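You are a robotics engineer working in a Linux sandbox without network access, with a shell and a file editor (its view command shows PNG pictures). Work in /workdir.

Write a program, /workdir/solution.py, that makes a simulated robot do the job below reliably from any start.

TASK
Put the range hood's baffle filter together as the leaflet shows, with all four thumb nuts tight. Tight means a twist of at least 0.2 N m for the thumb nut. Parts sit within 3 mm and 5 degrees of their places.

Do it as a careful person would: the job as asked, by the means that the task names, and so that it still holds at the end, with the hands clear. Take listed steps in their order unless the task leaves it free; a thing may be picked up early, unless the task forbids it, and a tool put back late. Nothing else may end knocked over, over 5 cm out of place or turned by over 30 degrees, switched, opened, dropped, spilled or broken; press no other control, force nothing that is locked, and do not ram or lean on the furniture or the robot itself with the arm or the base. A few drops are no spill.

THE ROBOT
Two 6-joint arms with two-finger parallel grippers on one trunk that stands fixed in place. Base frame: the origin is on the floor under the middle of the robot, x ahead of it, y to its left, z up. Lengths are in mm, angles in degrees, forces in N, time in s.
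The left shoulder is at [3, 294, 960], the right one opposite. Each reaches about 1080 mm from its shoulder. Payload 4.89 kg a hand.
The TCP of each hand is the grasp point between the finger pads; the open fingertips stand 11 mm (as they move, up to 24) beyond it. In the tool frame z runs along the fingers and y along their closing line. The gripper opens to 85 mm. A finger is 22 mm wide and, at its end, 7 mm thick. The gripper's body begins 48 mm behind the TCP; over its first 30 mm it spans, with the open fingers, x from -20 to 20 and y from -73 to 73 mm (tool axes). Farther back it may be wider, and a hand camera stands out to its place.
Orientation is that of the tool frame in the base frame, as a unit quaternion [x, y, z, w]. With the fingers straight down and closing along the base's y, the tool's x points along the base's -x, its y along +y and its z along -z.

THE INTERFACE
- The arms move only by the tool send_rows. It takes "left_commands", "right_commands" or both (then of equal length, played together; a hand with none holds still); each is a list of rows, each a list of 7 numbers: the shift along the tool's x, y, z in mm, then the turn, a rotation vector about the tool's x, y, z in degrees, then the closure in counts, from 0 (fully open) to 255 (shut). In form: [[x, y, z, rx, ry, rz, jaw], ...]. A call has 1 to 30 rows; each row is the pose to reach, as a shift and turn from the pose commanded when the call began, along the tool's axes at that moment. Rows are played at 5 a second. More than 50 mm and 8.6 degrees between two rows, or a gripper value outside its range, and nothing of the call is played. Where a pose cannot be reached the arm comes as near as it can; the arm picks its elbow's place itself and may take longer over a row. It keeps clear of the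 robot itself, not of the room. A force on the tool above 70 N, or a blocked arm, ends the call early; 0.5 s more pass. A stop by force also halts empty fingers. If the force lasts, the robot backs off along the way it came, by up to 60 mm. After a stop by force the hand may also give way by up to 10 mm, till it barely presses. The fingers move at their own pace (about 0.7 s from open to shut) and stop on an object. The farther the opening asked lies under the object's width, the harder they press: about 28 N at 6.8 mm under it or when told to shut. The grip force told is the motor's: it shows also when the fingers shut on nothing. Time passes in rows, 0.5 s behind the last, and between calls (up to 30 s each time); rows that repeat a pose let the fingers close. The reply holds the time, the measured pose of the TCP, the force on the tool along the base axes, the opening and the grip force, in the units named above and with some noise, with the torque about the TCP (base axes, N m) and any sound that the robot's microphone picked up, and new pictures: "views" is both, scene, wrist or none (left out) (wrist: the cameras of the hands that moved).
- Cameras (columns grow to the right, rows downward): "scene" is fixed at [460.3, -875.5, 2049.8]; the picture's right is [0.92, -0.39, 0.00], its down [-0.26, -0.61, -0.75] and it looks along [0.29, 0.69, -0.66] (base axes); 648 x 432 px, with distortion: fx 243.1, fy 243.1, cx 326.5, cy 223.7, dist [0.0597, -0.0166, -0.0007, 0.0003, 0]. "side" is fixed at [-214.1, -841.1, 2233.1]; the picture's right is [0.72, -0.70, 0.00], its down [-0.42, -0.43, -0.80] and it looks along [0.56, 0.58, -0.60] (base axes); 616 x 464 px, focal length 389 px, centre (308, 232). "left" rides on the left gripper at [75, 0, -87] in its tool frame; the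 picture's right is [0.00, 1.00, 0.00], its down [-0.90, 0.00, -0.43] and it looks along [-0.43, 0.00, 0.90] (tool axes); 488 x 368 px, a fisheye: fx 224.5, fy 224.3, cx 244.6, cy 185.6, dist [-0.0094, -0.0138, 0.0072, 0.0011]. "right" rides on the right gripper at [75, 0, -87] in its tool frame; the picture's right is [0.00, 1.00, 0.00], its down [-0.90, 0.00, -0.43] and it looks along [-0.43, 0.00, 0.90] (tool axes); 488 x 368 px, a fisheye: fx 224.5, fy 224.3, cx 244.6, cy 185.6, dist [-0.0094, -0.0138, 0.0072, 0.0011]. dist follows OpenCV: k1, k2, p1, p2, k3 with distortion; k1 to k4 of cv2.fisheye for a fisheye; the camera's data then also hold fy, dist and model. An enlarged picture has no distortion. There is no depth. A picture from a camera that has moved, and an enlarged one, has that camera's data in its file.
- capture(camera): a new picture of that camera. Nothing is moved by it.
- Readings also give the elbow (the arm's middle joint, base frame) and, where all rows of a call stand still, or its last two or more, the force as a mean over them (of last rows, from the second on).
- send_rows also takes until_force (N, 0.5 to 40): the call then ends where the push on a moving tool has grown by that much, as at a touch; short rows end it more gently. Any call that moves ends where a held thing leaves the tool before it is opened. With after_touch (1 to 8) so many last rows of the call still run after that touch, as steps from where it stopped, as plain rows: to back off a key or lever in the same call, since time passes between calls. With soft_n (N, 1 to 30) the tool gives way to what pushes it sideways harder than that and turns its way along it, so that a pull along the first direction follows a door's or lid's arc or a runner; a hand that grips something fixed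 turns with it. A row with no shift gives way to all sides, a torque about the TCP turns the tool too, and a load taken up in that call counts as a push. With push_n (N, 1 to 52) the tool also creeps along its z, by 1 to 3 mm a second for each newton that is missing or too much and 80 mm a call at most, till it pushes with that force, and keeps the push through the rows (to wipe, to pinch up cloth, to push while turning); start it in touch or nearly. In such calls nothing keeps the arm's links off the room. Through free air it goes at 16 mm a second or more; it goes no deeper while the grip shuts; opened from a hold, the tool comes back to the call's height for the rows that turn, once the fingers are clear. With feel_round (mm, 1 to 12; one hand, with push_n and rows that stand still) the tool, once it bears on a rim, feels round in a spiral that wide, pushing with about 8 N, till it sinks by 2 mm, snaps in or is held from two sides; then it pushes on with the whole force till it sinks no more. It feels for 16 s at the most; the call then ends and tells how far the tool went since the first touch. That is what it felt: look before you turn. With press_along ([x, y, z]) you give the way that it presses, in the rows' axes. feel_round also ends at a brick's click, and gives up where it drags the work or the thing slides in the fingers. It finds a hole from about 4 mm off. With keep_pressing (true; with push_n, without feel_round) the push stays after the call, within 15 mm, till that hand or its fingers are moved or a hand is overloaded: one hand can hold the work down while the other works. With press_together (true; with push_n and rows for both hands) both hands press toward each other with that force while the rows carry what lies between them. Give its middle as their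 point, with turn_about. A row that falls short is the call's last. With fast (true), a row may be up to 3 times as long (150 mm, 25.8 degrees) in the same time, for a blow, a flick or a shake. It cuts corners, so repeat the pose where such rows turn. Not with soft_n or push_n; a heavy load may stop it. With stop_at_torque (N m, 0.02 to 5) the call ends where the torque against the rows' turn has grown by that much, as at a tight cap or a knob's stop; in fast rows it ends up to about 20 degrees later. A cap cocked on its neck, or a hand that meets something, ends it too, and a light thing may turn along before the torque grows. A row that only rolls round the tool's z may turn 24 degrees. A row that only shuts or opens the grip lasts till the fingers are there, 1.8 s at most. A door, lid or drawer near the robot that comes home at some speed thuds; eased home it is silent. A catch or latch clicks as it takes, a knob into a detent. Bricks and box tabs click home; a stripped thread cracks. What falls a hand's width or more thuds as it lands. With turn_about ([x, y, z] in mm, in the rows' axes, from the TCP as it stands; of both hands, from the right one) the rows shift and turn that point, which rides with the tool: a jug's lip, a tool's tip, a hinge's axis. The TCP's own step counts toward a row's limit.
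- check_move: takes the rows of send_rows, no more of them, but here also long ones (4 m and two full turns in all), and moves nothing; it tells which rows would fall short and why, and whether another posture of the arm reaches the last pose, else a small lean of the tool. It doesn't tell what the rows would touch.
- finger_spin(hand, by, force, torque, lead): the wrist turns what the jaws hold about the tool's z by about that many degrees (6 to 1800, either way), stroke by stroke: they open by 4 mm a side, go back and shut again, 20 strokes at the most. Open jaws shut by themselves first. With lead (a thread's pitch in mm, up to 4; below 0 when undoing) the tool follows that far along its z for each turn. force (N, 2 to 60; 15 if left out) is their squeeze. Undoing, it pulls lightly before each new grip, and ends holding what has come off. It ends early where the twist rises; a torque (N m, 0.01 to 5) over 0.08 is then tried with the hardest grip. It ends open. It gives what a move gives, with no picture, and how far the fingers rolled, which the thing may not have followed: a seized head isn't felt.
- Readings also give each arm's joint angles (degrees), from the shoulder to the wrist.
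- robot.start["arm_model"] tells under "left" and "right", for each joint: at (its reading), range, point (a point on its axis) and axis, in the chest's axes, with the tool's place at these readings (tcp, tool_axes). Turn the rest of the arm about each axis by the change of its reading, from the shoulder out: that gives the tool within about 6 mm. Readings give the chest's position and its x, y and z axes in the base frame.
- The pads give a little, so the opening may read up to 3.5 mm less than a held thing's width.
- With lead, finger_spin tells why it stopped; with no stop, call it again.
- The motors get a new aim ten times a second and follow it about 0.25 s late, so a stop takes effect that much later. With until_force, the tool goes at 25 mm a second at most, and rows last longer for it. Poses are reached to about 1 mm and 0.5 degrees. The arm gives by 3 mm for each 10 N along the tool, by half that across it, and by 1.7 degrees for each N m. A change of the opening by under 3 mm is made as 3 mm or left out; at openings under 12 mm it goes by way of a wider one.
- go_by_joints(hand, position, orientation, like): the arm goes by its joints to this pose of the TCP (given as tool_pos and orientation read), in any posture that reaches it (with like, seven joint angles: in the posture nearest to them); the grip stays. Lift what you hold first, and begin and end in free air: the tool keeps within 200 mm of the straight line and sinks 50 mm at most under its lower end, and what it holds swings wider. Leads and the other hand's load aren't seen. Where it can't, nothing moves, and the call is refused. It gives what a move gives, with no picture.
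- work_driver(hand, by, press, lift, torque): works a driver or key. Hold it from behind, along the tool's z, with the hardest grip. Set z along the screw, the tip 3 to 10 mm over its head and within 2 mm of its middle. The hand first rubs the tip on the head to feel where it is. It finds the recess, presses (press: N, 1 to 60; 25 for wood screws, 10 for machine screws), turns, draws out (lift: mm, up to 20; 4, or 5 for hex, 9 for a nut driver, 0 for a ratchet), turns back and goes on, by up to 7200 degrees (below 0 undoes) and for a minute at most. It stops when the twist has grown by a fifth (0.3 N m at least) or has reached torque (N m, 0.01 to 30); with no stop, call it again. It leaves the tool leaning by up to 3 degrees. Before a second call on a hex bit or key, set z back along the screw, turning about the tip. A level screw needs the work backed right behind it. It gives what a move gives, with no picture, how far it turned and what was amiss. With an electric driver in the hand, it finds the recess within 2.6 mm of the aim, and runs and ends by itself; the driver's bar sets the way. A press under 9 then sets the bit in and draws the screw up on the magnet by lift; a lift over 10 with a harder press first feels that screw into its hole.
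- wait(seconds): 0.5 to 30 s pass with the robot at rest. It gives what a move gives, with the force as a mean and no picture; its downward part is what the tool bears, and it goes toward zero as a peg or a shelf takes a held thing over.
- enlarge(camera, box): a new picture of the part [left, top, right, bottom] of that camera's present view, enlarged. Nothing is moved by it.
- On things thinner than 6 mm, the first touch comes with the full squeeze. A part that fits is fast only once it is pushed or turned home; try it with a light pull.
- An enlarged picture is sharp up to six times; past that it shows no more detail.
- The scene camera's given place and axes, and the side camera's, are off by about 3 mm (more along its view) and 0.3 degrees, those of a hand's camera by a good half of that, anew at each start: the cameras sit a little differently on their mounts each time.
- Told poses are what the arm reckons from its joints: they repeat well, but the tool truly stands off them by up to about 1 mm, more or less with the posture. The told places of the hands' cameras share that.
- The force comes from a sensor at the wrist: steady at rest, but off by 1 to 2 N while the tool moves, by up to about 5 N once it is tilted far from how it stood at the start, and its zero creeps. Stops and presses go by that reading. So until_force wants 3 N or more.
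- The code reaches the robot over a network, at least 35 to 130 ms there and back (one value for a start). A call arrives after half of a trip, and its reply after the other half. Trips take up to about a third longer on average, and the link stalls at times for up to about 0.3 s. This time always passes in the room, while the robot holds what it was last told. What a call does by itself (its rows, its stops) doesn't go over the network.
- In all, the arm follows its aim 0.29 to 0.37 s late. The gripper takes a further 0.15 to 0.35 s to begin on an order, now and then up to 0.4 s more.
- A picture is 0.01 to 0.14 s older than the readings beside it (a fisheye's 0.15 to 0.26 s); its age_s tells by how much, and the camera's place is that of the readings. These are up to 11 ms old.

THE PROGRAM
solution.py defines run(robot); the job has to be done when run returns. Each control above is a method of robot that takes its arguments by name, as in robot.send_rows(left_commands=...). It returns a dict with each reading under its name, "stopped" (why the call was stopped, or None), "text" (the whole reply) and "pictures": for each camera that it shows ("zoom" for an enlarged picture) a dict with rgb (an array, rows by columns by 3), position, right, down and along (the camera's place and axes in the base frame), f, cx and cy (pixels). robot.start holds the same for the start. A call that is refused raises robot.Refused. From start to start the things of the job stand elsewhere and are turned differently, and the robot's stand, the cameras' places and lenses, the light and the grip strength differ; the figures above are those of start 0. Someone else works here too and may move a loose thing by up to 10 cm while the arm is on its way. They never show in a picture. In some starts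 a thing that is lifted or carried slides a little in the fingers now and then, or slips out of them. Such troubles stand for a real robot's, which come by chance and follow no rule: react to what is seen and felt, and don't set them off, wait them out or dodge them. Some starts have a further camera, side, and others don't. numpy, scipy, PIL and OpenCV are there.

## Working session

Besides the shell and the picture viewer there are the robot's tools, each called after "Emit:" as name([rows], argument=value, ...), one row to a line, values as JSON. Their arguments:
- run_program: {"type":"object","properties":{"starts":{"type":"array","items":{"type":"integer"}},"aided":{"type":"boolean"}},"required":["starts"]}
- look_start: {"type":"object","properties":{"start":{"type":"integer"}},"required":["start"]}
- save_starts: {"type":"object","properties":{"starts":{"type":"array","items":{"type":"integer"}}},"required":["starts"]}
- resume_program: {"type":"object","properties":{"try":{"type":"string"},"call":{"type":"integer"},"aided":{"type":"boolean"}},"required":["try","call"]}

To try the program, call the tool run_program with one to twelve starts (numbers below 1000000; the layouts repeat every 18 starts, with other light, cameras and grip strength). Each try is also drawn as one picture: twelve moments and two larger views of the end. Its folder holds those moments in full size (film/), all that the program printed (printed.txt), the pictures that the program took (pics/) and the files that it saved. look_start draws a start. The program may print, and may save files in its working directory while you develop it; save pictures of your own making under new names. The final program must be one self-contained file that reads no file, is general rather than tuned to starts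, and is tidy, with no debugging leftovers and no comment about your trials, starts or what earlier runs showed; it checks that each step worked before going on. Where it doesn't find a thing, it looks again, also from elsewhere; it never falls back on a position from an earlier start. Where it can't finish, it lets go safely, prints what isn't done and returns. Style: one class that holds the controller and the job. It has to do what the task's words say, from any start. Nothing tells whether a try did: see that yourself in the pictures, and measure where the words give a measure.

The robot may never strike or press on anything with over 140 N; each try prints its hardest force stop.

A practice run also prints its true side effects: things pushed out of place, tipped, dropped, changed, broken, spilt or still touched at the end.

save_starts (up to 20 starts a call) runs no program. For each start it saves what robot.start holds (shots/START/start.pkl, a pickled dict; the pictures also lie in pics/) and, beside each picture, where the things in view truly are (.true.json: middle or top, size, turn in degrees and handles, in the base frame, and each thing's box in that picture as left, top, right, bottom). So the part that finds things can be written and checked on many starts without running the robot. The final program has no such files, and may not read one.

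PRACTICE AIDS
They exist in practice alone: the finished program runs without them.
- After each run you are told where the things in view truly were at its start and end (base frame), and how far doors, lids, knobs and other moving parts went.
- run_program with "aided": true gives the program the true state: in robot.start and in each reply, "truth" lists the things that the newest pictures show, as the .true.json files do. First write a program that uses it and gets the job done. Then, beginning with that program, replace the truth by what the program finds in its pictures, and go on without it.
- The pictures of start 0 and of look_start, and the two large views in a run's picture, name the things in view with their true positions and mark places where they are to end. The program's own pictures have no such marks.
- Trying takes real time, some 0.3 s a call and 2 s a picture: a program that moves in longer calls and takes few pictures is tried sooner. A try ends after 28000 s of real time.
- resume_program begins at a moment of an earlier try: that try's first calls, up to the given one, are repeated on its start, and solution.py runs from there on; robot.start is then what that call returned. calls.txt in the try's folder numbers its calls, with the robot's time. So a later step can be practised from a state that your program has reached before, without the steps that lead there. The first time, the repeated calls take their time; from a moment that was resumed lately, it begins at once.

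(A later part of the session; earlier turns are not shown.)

```bash
cd /workdir && ls && wc -l core.py job.py solution.py && cat build.py devhooks.py && cat core.py
```

```text
an1.py
an2.py
an3.py
an4.py
an5.py
ba.py
ba2.py
build.py
core.py
dev.py
devhooks.py
e1.py
e2.py
e3.py
explib.py
g1.py
g2.py
g3.py
geo1.py
h1.py
job.py
job_consts.py
mont.py
old
pics
runs
s13_4.pkl
s6_11.pkl
shots
sm.py
solution.py
start0
sv.py
t1.py
t2.py
t3.py
t4.py
tr.py
v
vis.py
x1.py
x2.py
x3.py
x4.py
x5.py
xlib.py
zz.py
   501 core.py
   745 job.py
  1275 solution.py
  2521 total
import sys,re
mode=sys.argv[1] if len(sys.argv)>1 else 'dev'
core,job=open('/workdir/core.py').read(),open('/workdir/job.py').read()
if mode=='final':
    src=core+'\n\n'+job
    src=''.join(l for l in src.splitlines(True) if '#DEV' not in l)
    src=re.sub(r',\n\s*\}\n','}\n',src) if False else src
else:
    hooks=open('/workdir/devhooks.py').read()
    if len(sys.argv)>2 and sys.argv[2]!='-': hooks=hooks.replace('RESUME = None',f'RESUME = {sys.argv[2]!r}')
    src=core+'\n\n'+hooks+'\n\n'+job.replace('        self.prepare()\n','        restore(self) or self.prepare()\n')
    if len(sys.argv)>3: src+='\n\n'+open(sys.argv[3]).read()
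open('/workdir/solution.py','w').write(src)
compile(src,'solution.py','exec')
import pickle, os, re
np.set_printoptions(suppress=True, linewidth=250)
_D = {'n': 0, 'fits': {}, 'job': None}
RESUME = None
def show(w): return np.round(np.r_[w[:3,3],step_between(level(0,0,0,yaw_of(w)),w)[3:5],yaw_of(w)],2)
def sounds(reply):
    return [l for l in reply['text'].split('\n') if re.search('sound|heard|microphone|short|leant|touch(ed|es) ', l, re.I)] or ''
def log(*a, fits=None):
    with open('log.txt', 'a') as f: print(re.sub(r' +',' ',re.sub(r'np.float\d+\(([^)]*)\)',r'\1',' '.join(map(str,a)))).replace('the force on the tool changed by as much as was asked; the commanded pose now lies on the row\'s line, as far along as the tool got','TOUCH'), file=f)
    if fits:
        with open('fits.pkl', 'ab') as f: pickle.dump((_D['n'], a[0], fits), f)
def keep_view(job, view, picture):
    _D['n'] += 1
    os.makedirs('views', exist_ok=True)
    pickle.dump({**view, 'rgb': np.asarray(picture['rgb']), 'truth': job.reply.get('truth'), 'frame': job.frame, 'seated': list(job.seated), 'table': job.table}, open(f"views/{_D['n']:03d}.pkl", 'wb'))
    log(' view', _D['n'])
def checkpoint(job):
    state = {k: v for k, v in job.__dict__.items() if k not in ('robot', 'reply')}
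    state['loose'] = [{**p, 'view': None} for p in job.loose]
    pickle.dump(state, open(f"state{len(job.seated)}.pkl", 'wb'))
    log('CHECKPOINT', len(job.seated), 'clock', job.reply['clock'], [(p['kind'], *p['pose'][:2,3].round().astype(int).tolist(), round(float(p['score']),2)) for p in job.loose])
def restore(job):
    if RESUME is None: return False
    job.__dict__.update(pickle.load(open(RESUME, 'rb')))
    return True
import collections
import functools
import itertools

import cv2
import numpy as np
from scipy.optimize import least_squares
from scipy.spatial.transform import Rotation

# ---------------------------------------------------------------- poses

UP = np.array([0.0, 0.0, 1.0])


def pose(place=(0, 0, 0), turn=None):
    """A 4 x 4 pose from a place and a rotation matrix."""
    result = np.eye(4)
    result[:3, 3] = place
    if turn is not None:
        result[:3, :3] = turn
    return result


def rotation(vector):
    """The matrix of a rotation vector in degrees."""
    return cv2.Rodrigues(np.radians(np.asarray(vector, float)))[0]


def moved(where, step):
    """The pose shifted by step[:3] and turned by step[3:], in its own axes."""
    return where @ pose(step[:3], rotation(step[3:]))


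def step_between(start, end):
    """The step with which moved() leads from one pose to the other."""
    change = np.linalg.inv(start) @ end
    return np.r_[change[:3, 3], Rotation.from_matrix(change[:3, :3]).as_rotvec(degrees=True)]


def level(x, y, z, yaw=0.0):
    """The pose of a thing that lies flat."""
    return pose((x, y, z), rotation([0, 0, yaw]))


def yaw_of(where):
    """The heading of a thing or a tool, told from its y axis."""
    return np.degrees(np.arctan2(-where[0, 1], where[1, 1]))


def wrapped(angle, period=360):
    return (angle + period / 2) % period - period / 2


def apply(where, points):
    return np.asarray(points, float) @ where[:3, :3].T + where[:3, 3]


def raised(where, height):
    return pose((0, 0, height)) @ where


def swung(where, pivot, angle):
    """The pose turned about the upright through a point."""
    foot = np.array([*pivot[:2], 0])
    return level(*foot, angle) @ pose(-foot) @ where


def apart(a, b):
    """The level distance between two poses."""
    return np.linalg.norm(a[:2, 3] - b[:2, 3])


def downward(x, y, z, yaw=0.0, pitch=0.0):
    """A tool pose with the fingers down. At yaw 0 the camera is on the robot's side; pitch swings the tips away from it."""
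    return level(x, y, z, yaw) @ pose(turn=rotation([0, 180 - pitch, 0]))


def stance_of(tool):
    """The five numbers from which downward() makes this tool pose."""
    return np.r_[tool[:3, 3], yaw_of(tool), np.degrees(np.arcsin(-tool[2, 0]))]


# ---------------------------------------------------------------- the robot

ARM_BASE = {"left": np.array([60.0, 420.0, 960.0]), "right": np.array([60.0, -420.0, 960.0])}
ARM_LENGTH, ARM_OFFSET, WRIST_LINK, WRIST_TO_TCP = 817.0, 134.0, 100.0, 242.0
FOREARM_LEFT_LIMIT = 200.0
WIDE_OPEN = 85.0
RIB_SETBACK = 6.5  # the fingers are thin for this far from their tips; behind that each has a rib on its back


def arm_posture(hand, tool):
    """The way from the arm's base to the end of its forearm, and the arm's heading, with the tool there."""
    wrist = tool[:3, 3] - WRIST_TO_TCP * tool[:3, 2] - ARM_BASE[hand]
    aside = np.arcsin(min(1.0, ARM_OFFSET / np.hypot(*wrist[:2])))
    heading = np.arctan2(wrist[1], wrist[0]) + (aside if hand == "left" else -aside)
    across = np.array([-np.sin(heading), np.cos(heading), 0])
    link = np.cross(tool[:3, 2], across)
    return wrist - across * (wrist @ across) - WRIST_LINK * link / np.linalg.norm(link), np.degrees(heading)


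def reaches(hand, tool, stretch=0.987):
    """Whether the arm gets the tool there within that share of its length, and with its wrist's roll well in range."""
    forearm_end, heading = arm_posture(hand, tool)
    return np.linalg.norm(forearm_end) <= stretch * ARM_LENGTH and abs(wrapped(yaw_of(tool) - heading)) < 125


def clears_counter(hand, tool):
    """Whether the forearm keeps away from the kitchen counter, and the things on it, beyond the table's left end."""
    return ARM_BASE[hand][1] + arm_posture(hand, tool)[0][1] < FOREARM_LEFT_LIMIT


def drawn_in(hand, tool):
    """The tool pose, drawn toward the arm's base as far as it takes to be reached."""
    way = (ARM_BASE[hand] - tool[:3, 3]) * (1, 1, 0)
    nearer = (pose(way / np.linalg.norm(way) * distance) @ tool for distance in range(0, 300, 2))
    return next((where for where in nearer if reaches(hand, where)), tool)


def jaw_counts(opening):
    return round(3 * (WIDE_OPEN - opening))


def fingertip(opening):
    """How far the fingertips stand beyond the TCP at this opening."""
    return np.interp(opening, [0, 25, 36, 48, 58, 72, 85], [24.2, 23.8, 22.9, 21.2, 19.2, 15.5, 11.0])


def pressing_on(point, yaw, pitch):
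    """The tool pose with which the lowest edge of the shut fingertips lies at this point."""
    return moved(downward(*point, yaw, pitch), (-11, 0, -fingertip(0), 0, 0, 0))


def hand_boxes(opening):
    """Boxes round the fingers, their links and the gripper's body, in the tool frame."""
    half, tip = opening / 2, fingertip(opening)
    one_side = np.array([[(-11.5, half - 0.5, tip - 39), (11.5, half + 7.5, tip + 0.5)],
                         [(-8, half + 6, tip - 45), (8, half + 14.5, tip - RIB_SETBACK)],
                         [(-20, half / 2 + 4, -90), (20, half + 35, tip - 42)],
                         [(-40, 0, -140), (24, 42, -52)]])
    return np.sort(np.vstack([one_side, one_side * (1, -1, 1)]), axis=1)


def box_points(boxes, counts=(3, 3, 3)):
    """A grid of points through each of the boxes, so many along each axis."""
    shares = np.array(list(itertools.product(*(np.linspace(0, 1, count) for count in counts))))
    return np.vstack([low + shares * (high - low) for low, high in np.asarray(boxes, float)])


@functools.lru_cache(maxsize=None)
def hand_points(opening):
    """Points all over the hand, its camera included, in the tool frame."""
    return box_points([*hand_boxes(opening), [(24, -22, -110), (95, 22, -70)]])


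# ---------------------------------------------------------------- the parts
# Each part's origin is the middle of its underside. Troughs, covers and bars are long in x; the frame is long in y.


def line(a, b, weight=1.0, spacing=2.5):
    """Samples of a straight edge. Columns: point, tangent, the way it has to face to be seen, weight."""
    a, b = np.array(a, float), np.array(b, float)
    length = np.linalg.norm(b - a)
    count = max(2, int(length / spacing))
    shares = ((np.arange(count) + 0.5) / count)[:, None]
    return np.hstack([a + shares * (b - a), np.tile(np.r_[(b - a) / length, UP, weight], (count, 1))])


def ring(x, y, z, radius, count, foot=False):
    """Samples of a level circle; the foot of a cylinder shows on its near side only."""
    angle = (np.arange(count) + 0.5) * 2 * np.pi / count
    out = np.stack([np.cos(angle), np.sin(angle), 0 * angle], 1)
    facing = out if foot else np.tile(UP, (count, 1))
    return np.hstack([(x, y, z) + radius * out, np.cross(UP, out), facing, np.ones((count, 1))])


def plain_end(x, half_width, z):
    """Samples just inside a part's end, where its face is plain: contrast there speaks against a fit."""
    return np.vstack([line((x - inset, 0, z), (x - inset, half_width, z), -2.5) for inset in np.arange(2, 9, 1.2)])


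def mirrored(size, edges, boxes):
    """A whole shape from the edges and the solid boxes of its quarter at positive x and y."""
    edges, boxes = np.vstack(edges), np.array(boxes, float)
    signs = [np.array([sx, sy, 1.0]) for sx in (1, -1) for sy in (1, -1)]
    return {"size": np.array(size, float),
            "edges": np.vstack([edges * np.r_[sign, sign, sign, 1] for sign in signs]),
            "boxes": np.unique(np.sort(np.vstack([boxes * sign for sign in signs]), axis=1), axis=0)}


FLOOR, CROSSPIECE, DIVIDER, RIM, STUD_TIP = 5.0, 12.0, 25.0, 27.0, 46.0

SHAPES = {
    "frame": mirrored(
        (160, 268, RIM),
        [line((80.1, 0, RIM), (80.1, 134, RIM), 0.5), line((80, 0, -1), (80, 134, -1), 0.3), line((76.1, 0, RIM), (76.1, 114, RIM), 0.5),
         line((44.1, 0, FLOOR - 0.3), (44.1, 124, FLOOR - 0.3)), line((52.1, 114, RIM), (52.1, 134, RIM)),
         line((52, 113.8, RIM), (76, 113.8, RIM)), line((52, 134.2, RIM), (80, 134.2, RIM)), ring(68.2, 123, STUD_TIP, 2, 10),
         *(line((0, y, CROSSPIECE - 0.3), (44, y, CROSSPIECE - 0.3)) for y in (124.5, 134.2)),
         *(line((55, y + side, DIVIDER), (76, y + side, DIVIDER)) for y in (23, 69) for side in (-2.6, 2.6))],
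        [[(76.1, -134, 0), (80, 134, RIM)], [(44.1, -134, 0), (76.1, 134, FLOOR - 0.3)], [(52.1, 114, 0), (76.1, 134, RIM)],
         [(-44, 124.5, 0), (44, 134, CROSSPIECE - 0.3)], [(65, 120, 0), (71, 126, STUD_TIP)],
         *([(46, y - 2.5, 0), (76, y + 2.5, DIVIDER)] for y in (23, 69))]),
    "trough": mirrored(
        (150, 36, 15),
        [line((0, 18, 15), (75, 18, 15)), line((0, 16.2, 15), (75, 16.2, 15)), line((0, 18, 0), (75, 18, 0), 0.5),
         line((75.2, 0, 1.8), (75.2, 16, 1.8), 2, 1.5), plain_end(75, 12, 1.8)],
        [[(-75, 16.2, 0), (75, 18, 15)], [(-75, -18, 0), (75, 18, 1.8)]]),
    "cover": mirrored(
        (150, 36, 15),
        [line((0, 18, 15), (75, 18, 15)), line((0, 18, 0), (75, 18, 0), 0.5), line((75, 0, 15), (75, 17, 15), 1, 1.5),
         ring(51, 0, 15, 3.2, 12)[:6], plain_end(75, 12, 15)],
        [[(-75, -18, 0), (75, 18, 15)]]),
    "bar": mirrored(
        (268, 16, 9),
        [*(line((0, 8, z), (134, 8, z)) for z in (0, 9)), *(line((134, 0, z), (134, 8, z), 2, 1.5) for z in (0, 9)),
         ring(123, 0, 9, 3.7, 16)[:8]],
        [[(-134, -8, 0), (134, 8, 9)]]),
    "nut": mirrored(
        (27, 27, 15),
        [ring(0, 0, 15, 13.4, 48)[:12], ring(0, 0, 4.8, 13.4, 48, foot=True)[:12], ring(0, 0, 15, 3.3, 16)[:4]],
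        [[(-9.5, -9.5, 5), (9.5, 9.5, 15)]]),
}

# The leaflet's steps in their order: each part's kind and its seat in the frame. A nut's yaw is where the hand begins to turn it.
STEPS = ([("trough", level(0, y, FLOOR)) for y in (-92, -46, 0, 46, 92)]
         + [("cover", level(0, y, RIM - 15)) for y in (69, 23, -23, -69)]
         + [("bar", level(x, 0, RIM, 90)) for x in (-68, 68)]
         + [("nut", level(x, y, RIM + 9, 85)) for x, y in ((68, 123), (-68, -123), (-68, 123), (68, -123))])


def footprint(kind, where, margin=0.0):
    """The corners of a part's outline on the table."""
    half = SHAPES[kind]["size"] / 2 + margin
    return apply(where, half * [(1, 1, 0), (1, -1, 0), (-1, -1, 0), (-1, 1, 0)])[:, :2].astype(np.float32)


def overlap(a, b):
    """How much of the smaller of two outlines lies within the other."""
    return cv2.intersectConvexConvex(a, b)[0] / min(cv2.contourArea(a), cv2.contourArea(b))


# ---------------------------------------------------------------- pictures


def make_view(picture, tool, opening, mount):
    """What is needed of a hand camera's picture; mount corrects the camera's told pose."""
    axes = Rotation.from_matrix(np.stack([picture["right"], picture["down"], picture["along"]], 1)).as_matrix()
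    told = pose(picture["position"], axes)
    return {"rgb": cv2.GaussianBlur(np.asarray(picture["rgb"], np.float32), (0, 0), 0.7),
            "told": told, "camera": told @ mount, "tool": tool, "opening": opening,
            "focal": np.array([picture["f"], picture.get("fy", picture["f"])]),
            "centre": np.array([picture["cx"], picture["cy"]]) - 0.6,
            "dist": np.array(picture["dist"]) if picture.get("model") == "fisheye" else None}


def project(view, points):
    """The pixels of base-frame points."""
    local = (points - view["camera"][:3, 3]) @ view["camera"][:3, :3]
    if view["dist"] is None:
        flat = local[..., :2] / np.maximum(local[..., 2:], 1e-3)
    else:
        radius = np.hypot(local[..., 0], local[..., 1]) + 1e-9
        angle = np.arctan2(radius, local[..., 2])
        bent = angle * np.polyval(np.r_[view["dist"][::-1], 1], angle ** 2)
        flat = local[..., :2] * (bent / radius)[..., None]
    return flat * view["focal"] + view["centre"]


def in_picture(view, pixels, margin):
    height, width = view["rgb"].shape[:2]
    inside = np.all((pixels > margin) & (pixels < np.array([width, height]) - 1 - margin), axis=-1)
    if view["dist"] is not None:
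        inside &= np.linalg.norm(pixels - view["centre"], axis=-1) < width / 2 - 5 - margin
    return inside


def in_sight(view, points, solids=(), margin=1):
    """Which points the picture shows, past the hand and the solids (pairs of kind and pose)."""
    seen = in_picture(view, project(view, points), margin)
    for boxes, where in [(hand_boxes(view["opening"]), view["tool"])] + [(SHAPES[kind]["boxes"], at) for kind, at in solids]:
        back = np.linalg.inv(where)
        eye = apply(back, view["camera"][:3, 3])
        rays = apply(back, points) - eye
        scale = 1 / np.where(np.abs(rays) < 1e-9, 1e-9, rays)
        for low, high in boxes:
            a, b = (low + 0.25 - eye) * scale, (high - 0.25 - eye) * scale
            enter, leave = np.minimum(a, b).max(-1), np.maximum(a, b).min(-1)
            seen &= ~((enter < leave) & (enter < 1) & (leave > 0))
    return seen


def sample(view, pixels):
    """The colours at a two-dimensional array of pixels."""
    pixels = pixels.astype(np.float32)
    return cv2.remap(view["rgb"], pixels[..., 0], pixels[..., 1], cv2.INTER_LINEAR, borderMode=cv2.BORDER_REPLICATE)


# ---------------------------------------------------------------- laying a shape on a picture's edges

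PROFILE_STEP = 0.5


def edge_profiles(view, kind, where, solids, reach, plain=False):
    """For each visible edge sample, the picture's contrast along the edge's normal, reach mm to either side."""
    edges = SHAPES[kind]["edges"]
    points = apply(where, edges[:, :3])
    to_eye = view["camera"][:3, 3] - points
    seen = (np.sum(edges[:, 6:9] @ where[:3, :3].T * to_eye, 1) > 0) & ((edges[:, 9] > 0) | plain)
    seen &= in_sight(view, points, [(kind, where), *solids], margin=4)
    if seen.sum() < 8:
        return None
    edges, points = edges[seen], points[seen]
    pixels = project(view, points)
    along = project(view, points + 0.5 * edges[:, 3:6] @ where[:3, :3].T) - pixels
    along /= np.linalg.norm(along, axis=1, keepdims=True) + 1e-9
    normal = along[:, ::-1] * (1, -1)
    slope = np.stack([np.sum((project(view, apply(moved(where, step), edges[:, :3])) - pixels) * normal, 1) / 0.05
                      for step in 0.05 * np.eye(6)], 1)
    per_mm = view["focal"][0] / np.linalg.norm(to_eye[seen], axis=1)
    count = int(np.ceil((reach * per_mm.max() + 3) / PROFILE_STEP))
    offsets = np.arange(-count - 1, count + 2) * PROFILE_STEP
    grid = pixels[:, None] + offsets[None, :, None] * normal[:, None]
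    colours = np.mean([sample(view, grid + shift * (per_mm[:, None] * along)[:, None])
                       for shift in (-0.6, -0.3, 0, 0.3, 0.6)], axis=0)
    change = (colours[:, 2:] - colours[:, :-2]) / (2 * PROFILE_STEP)
    contrast = np.hypot(change.mean(2), change[..., 0] - change[..., 2]) / (colours.mean((1, 2))[:, None] + 30)
    contrast *= in_picture(view, grid[:, 1:-1], 1)
    return {"points": edges[:, :3], "weight": edges[:, 9], "pixels": pixels, "normal": normal, "slope": slope,
            "per_mm": per_mm, "offsets": offsets[1:-1], "contrast": contrast}


def strength(contrast):
    return contrast / (contrast + 0.05)


def best_step(profile, steps, blur):
    """Of the trial steps, the one that lays the most edge samples on contrast."""
    score = strength(profile["contrast"]).astype(np.float32)
    score = cv2.GaussianBlur(score, (0, 1), max(blur * np.median(profile["per_mm"]), 0.4) / PROFILE_STEP)
    index = np.rint((steps @ profile["slope"].T - profile["offsets"][0]) / PROFILE_STEP).astype(int)
    index = np.clip(index, 0, score.shape[1] - 1)
    return steps[np.argmax(score[np.arange(len(score)), index] @ profile["weight"])]


def nearest_edges(profile, expected, gate):
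    """For each sample, the offset and the strength of the best contrast peak near the expected offset."""
    contrast, offsets = profile["contrast"], profile["offsets"]
    before, here, after = contrast[:, :-2], contrast[:, 1:-1], contrast[:, 2:]
    peak = (here >= before) & (here > after)
    at = offsets[1:-1] + PROFILE_STEP * 0.5 * (before - after) / np.minimum(before - 2 * here + after, -1e-9)
    score = np.where(peak, strength(here) * np.exp(-0.5 * ((at - expected[:, None]) / gate[:, None]) ** 2), 0)
    rows, best = np.arange(len(score)), score.argmax(1)
    return np.where(score[rows, best] > 1e-4, at[rows, best], expected), score[rows, best]


def fit(view, kind, guess, search, give, solids=()):
    """Lay a part's shape on the picture's edges.

    search tells how far from the guess to look, and give how freely the last fit may yield: both for the
    shifts along and the turns about the part's own axes. The result's quality tells how well all edges are
    matched, and ends how well the worse of the ends in view is; both are 0 where too little is in view.
    """
    unseen = {"pose": guess, "quality": 0.0, "ends": 0.0}
    where, search = guess, np.array(search, float)
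    while (reach := search[:3].max()) > 0.7:
        sweep = np.radians(search[3:].max()) * SHAPES[kind]["size"].max() / 2
        profile = edge_profiles(view, kind, where, solids, 1.5 * reach + sweep, plain=True)
        if profile is None:
            return unseen
        steps = np.stack(np.meshgrid(*(np.linspace(-far, far, 13 if far else 1) for far in search)), -1).reshape(-1, 6)
        where = moved(where, best_step(profile, steps, reach / 8))
        search = search / 3.5
    prior = 1 / np.array(give, float) ** 2
    for gates in ((1.0, 0.7, 0.5), (0.5, 0.35, 0.3, 0.3)):
        profile = edge_profiles(view, kind, where, solids, 2.5)
        if profile is None:
            return unseen
        so_far, step, slope = step_between(guess, where), np.zeros(6), profile["slope"]
        for gate in gates:
            found, score = nearest_edges(profile, slope @ step, np.hypot(gate * profile["per_mm"], 0.6))
            weight = profile["weight"] * score / (0.25 * np.hypot(profile["per_mm"], 2.5)) ** 2
            step = np.linalg.solve(slope.T @ (slope * weight[:, None]) + np.diag(prior), slope.T @ (weight * found) - prior * so_far)
        where = moved(where, step)
    ends = [score[side * profile["points"][:, 0] > SHAPES[kind]["size"][0] / 2 - 3] for side in (1, -1)]
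    return {"pose": where, "quality": np.average(score, weights=profile["weight"]),
            "score": score,  #DEV
            "ends": min((end.mean() for end in ends if len(end) >= 5), default=0.0), "weight": weight,
            "points": profile["points"], "pixels": profile["pixels"] + found[:, None] * profile["normal"], "normal": profile["normal"]}


def fit_lying(view, kind, guess, reach, solids=(), sink=0.3):
    """Fit a part that lies flat, within reach mm of the guess and about sink mm of its height."""
    swing = 0 if kind == "nut" else min(reach / 2, 4)
    return fit(view, kind, guess, (reach, reach, 0, 0, 0, swing), (20, 20, sink, 0.1, 0.1, 10), solids)


def fit_lengthwise(view, kind, guess):
    """Fit a lying part that may be well off the guess along its length."""
    fits = []
    for shift in (0,) if kind == "nut" else (0, 12, -12, 24, -24):
        fits.append(fit_lying(view, kind, guess @ pose((shift, 0, 0)), 7, sink=2))
        if fits[-1]["ends"] > 0.45:
            break
    return max(fits, key=lambda found: found["quality"] + found["ends"])


# ---------------------------------------------------------------- finding things from above

CELL = 2.0


def top_view(view, height):
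    """The picture laid flat at this height: where each cell lies, if it is seen, and how unlike the wood and how dark it is."""
    eye = view["camera"][:3, 3]
    span = min(1.5 * (eye[2] - height), 420)
    offsets = np.arange(-span, span, CELL)
    points = np.stack(np.meshgrid(eye[0] + offsets, eye[1] + offsets, height), -1)[:, :, 0]
    seen = in_sight(view, points)
    colour = sample(view, project(view, points)) + 4
    warmth = (colour[..., 0] - colour[..., 2]) / (colour[..., 0] + colour[..., 2])
    light = colour.mean(2)
    wood = seen & (warmth >= np.percentile(warmth[seen], 70))
    wood &= light >= np.percentile(light[wood], 20)
    return {"points": points, "seen": seen,
            "foreign": np.clip((0.85 - warmth / np.median(warmth[wood])) / 0.35, 0, 1),
            "gaudy": warmth > 1.3 * np.median(warmth[wood]),
            "dark": np.clip((0.68 - light / np.median(light[wood])) / 0.2, 0, 1)}


# Outlines seen from above: the least score, the boxes (x from, x to, y from, y to) that show the thing, and those that show wood.
OUTLINES = {
    "channel": (0.68, [(-72, 72, -15, 15)], [(-70, 70, 23, 29), (-70, 70, -29, -23), (81, 89, -14, 14), (-89, -81, -14, 14)]),
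    "bar": (0.72, [(-131, 131, -5, 5)], [(-130, 130, 13, 19), (-130, 130, -19, -13), (139, 149, -6, 6), (-149, -139, -6, 6)]),
    "frame": (0.5, [(52, 76, -130, 130), (-76, -52, -130, 130), (-40, 40, 127, 132), (-40, 40, -132, -127)],
              [(88, 96, -130, 130), (-96, -88, -130, 130), (-76, 76, 142, 150), (-76, 76, -150, -142)]),
}


def box_means(image, box):
    """For every cell, the image's mean over a box placed relative to that cell."""
    x0, x1, y0, y1 = np.rint(np.array(box) / CELL).astype(int)
    means = cv2.blur(image, (x1 - x0 + 1, y1 - y0 + 1), anchor=(0, 0))
    return cv2.warpAffine(means, np.float32([[1, 0, -x0], [0, 1, -y0]]), image.shape[::-1], borderValue=0.5)


def peaks(score, least):
    """The cells where the score is at least so high, and higher than all round."""
    return zip(*np.nonzero((score >= least) & (score >= cv2.dilate(score, np.ones((13, 13), np.uint8)))))


def find_outlines(flat):
    """Places where the outlines stand out from the wood, as (score, name, x, y, yaw)."""
    image = np.where(flat["seen"], flat["foreign"], 0.5).astype(np.float32)
    pad = image.shape[0] // 5
    image = cv2.copyMakeBorder(image, pad, pad, pad, pad, cv2.BORDER_CONSTANT, value=0.5)
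    size = image.shape[::-1]
    best = {name: np.full(image.shape, -1, np.float32) for name in OUTLINES}
    best_yaw = {name: np.zeros(image.shape) for name in OUTLINES}
    for yaw in np.arange(-90, 90, 2.5):
        turn = cv2.getRotationMatrix2D((size[0] / 2, size[1] / 2), yaw, 1)
        turned = cv2.warpAffine(image, turn, size, borderValue=0.5)
        for name in OUTLINES:
            thing, wood = (sum(box_means(turned, box) for box in boxes) / len(boxes) for boxes in OUTLINES[name][1:])
            score = cv2.warpAffine(thing - wood, turn, size, flags=cv2.INTER_LINEAR | cv2.WARP_INVERSE_MAP)
            best_yaw[name][score > best[name]] = yaw
            best[name] = np.maximum(best[name], score)
    left, top = flat["points"][0, 0, :2] - pad * CELL
    return [(best[name][row, column], name, left + column * CELL, top + row * CELL, best_yaw[name][row, column])
            for name in OUTLINES for row, column in peaks(best[name], OUTLINES[name][0])]


def find_discs(flat):
    """Places of dark grey discs of a nut's size, as (score, name, x, y, yaw)."""
    disc = np.where(flat["seen"], flat["foreign"] * (0.3 + 0.7 * flat["dark"]), 0.4).astype(np.float32)
    around = np.where(flat["seen"], flat["foreign"], 0.3).astype(np.float32)
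    radius = np.hypot(*np.mgrid[-12:13, -12:13]) * CELL
    inner, outer = (radius > 7) & (radius <= 12.5), (radius >= 18) & (radius <= 23)
    score = cv2.filter2D(disc, -1, inner / inner.sum()) - 2 * cv2.filter2D(around, -1, outer / outer.sum())
    return [(score[cell], "nut", *flat["points"][cell][:2], 0.0) for cell in peaks(score, 0.35)]


def shows_holes(view, where):
    """Whether a channel lying there has a cover's holes on top; None where their places are out of sight."""
    contrasts = []
    for x in (-51, 51):
        points = apply(where, np.vstack([ring(x, 0, 15, radius, 12)[:, :3] for radius in (1.2, 7)]))
        if in_sight(view, points).all():
            light = sample(view, project(view, points)[None])[0].mean(1)
            contrasts.append(1 - light[:12].mean() / np.median(light[12:]))
    return np.mean(contrasts) > 0.09 if contrasts else None


def shows_wood(flat, kind, where):
    """Whether the top view shows bare table where a part was."""
    half = SHAPES[kind]["size"] * (0.35, 0.2, 0)
    points = apply(where, box_points([(-half, half)], (7, 7, 1)))
    column, row = np.rint((points[:, :2] - flat["points"][0, 0, :2]) / CELL).astype(int).T
    inside = (np.minimum(column, row) >= 0) & (np.maximum(column, row) < len(flat["seen"]))
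    cells = row[inside], column[inside]
    return np.sum(flat["seen"][cells] & (flat["foreign"][cells] < 0.2)) > 0.4 * len(points)
```

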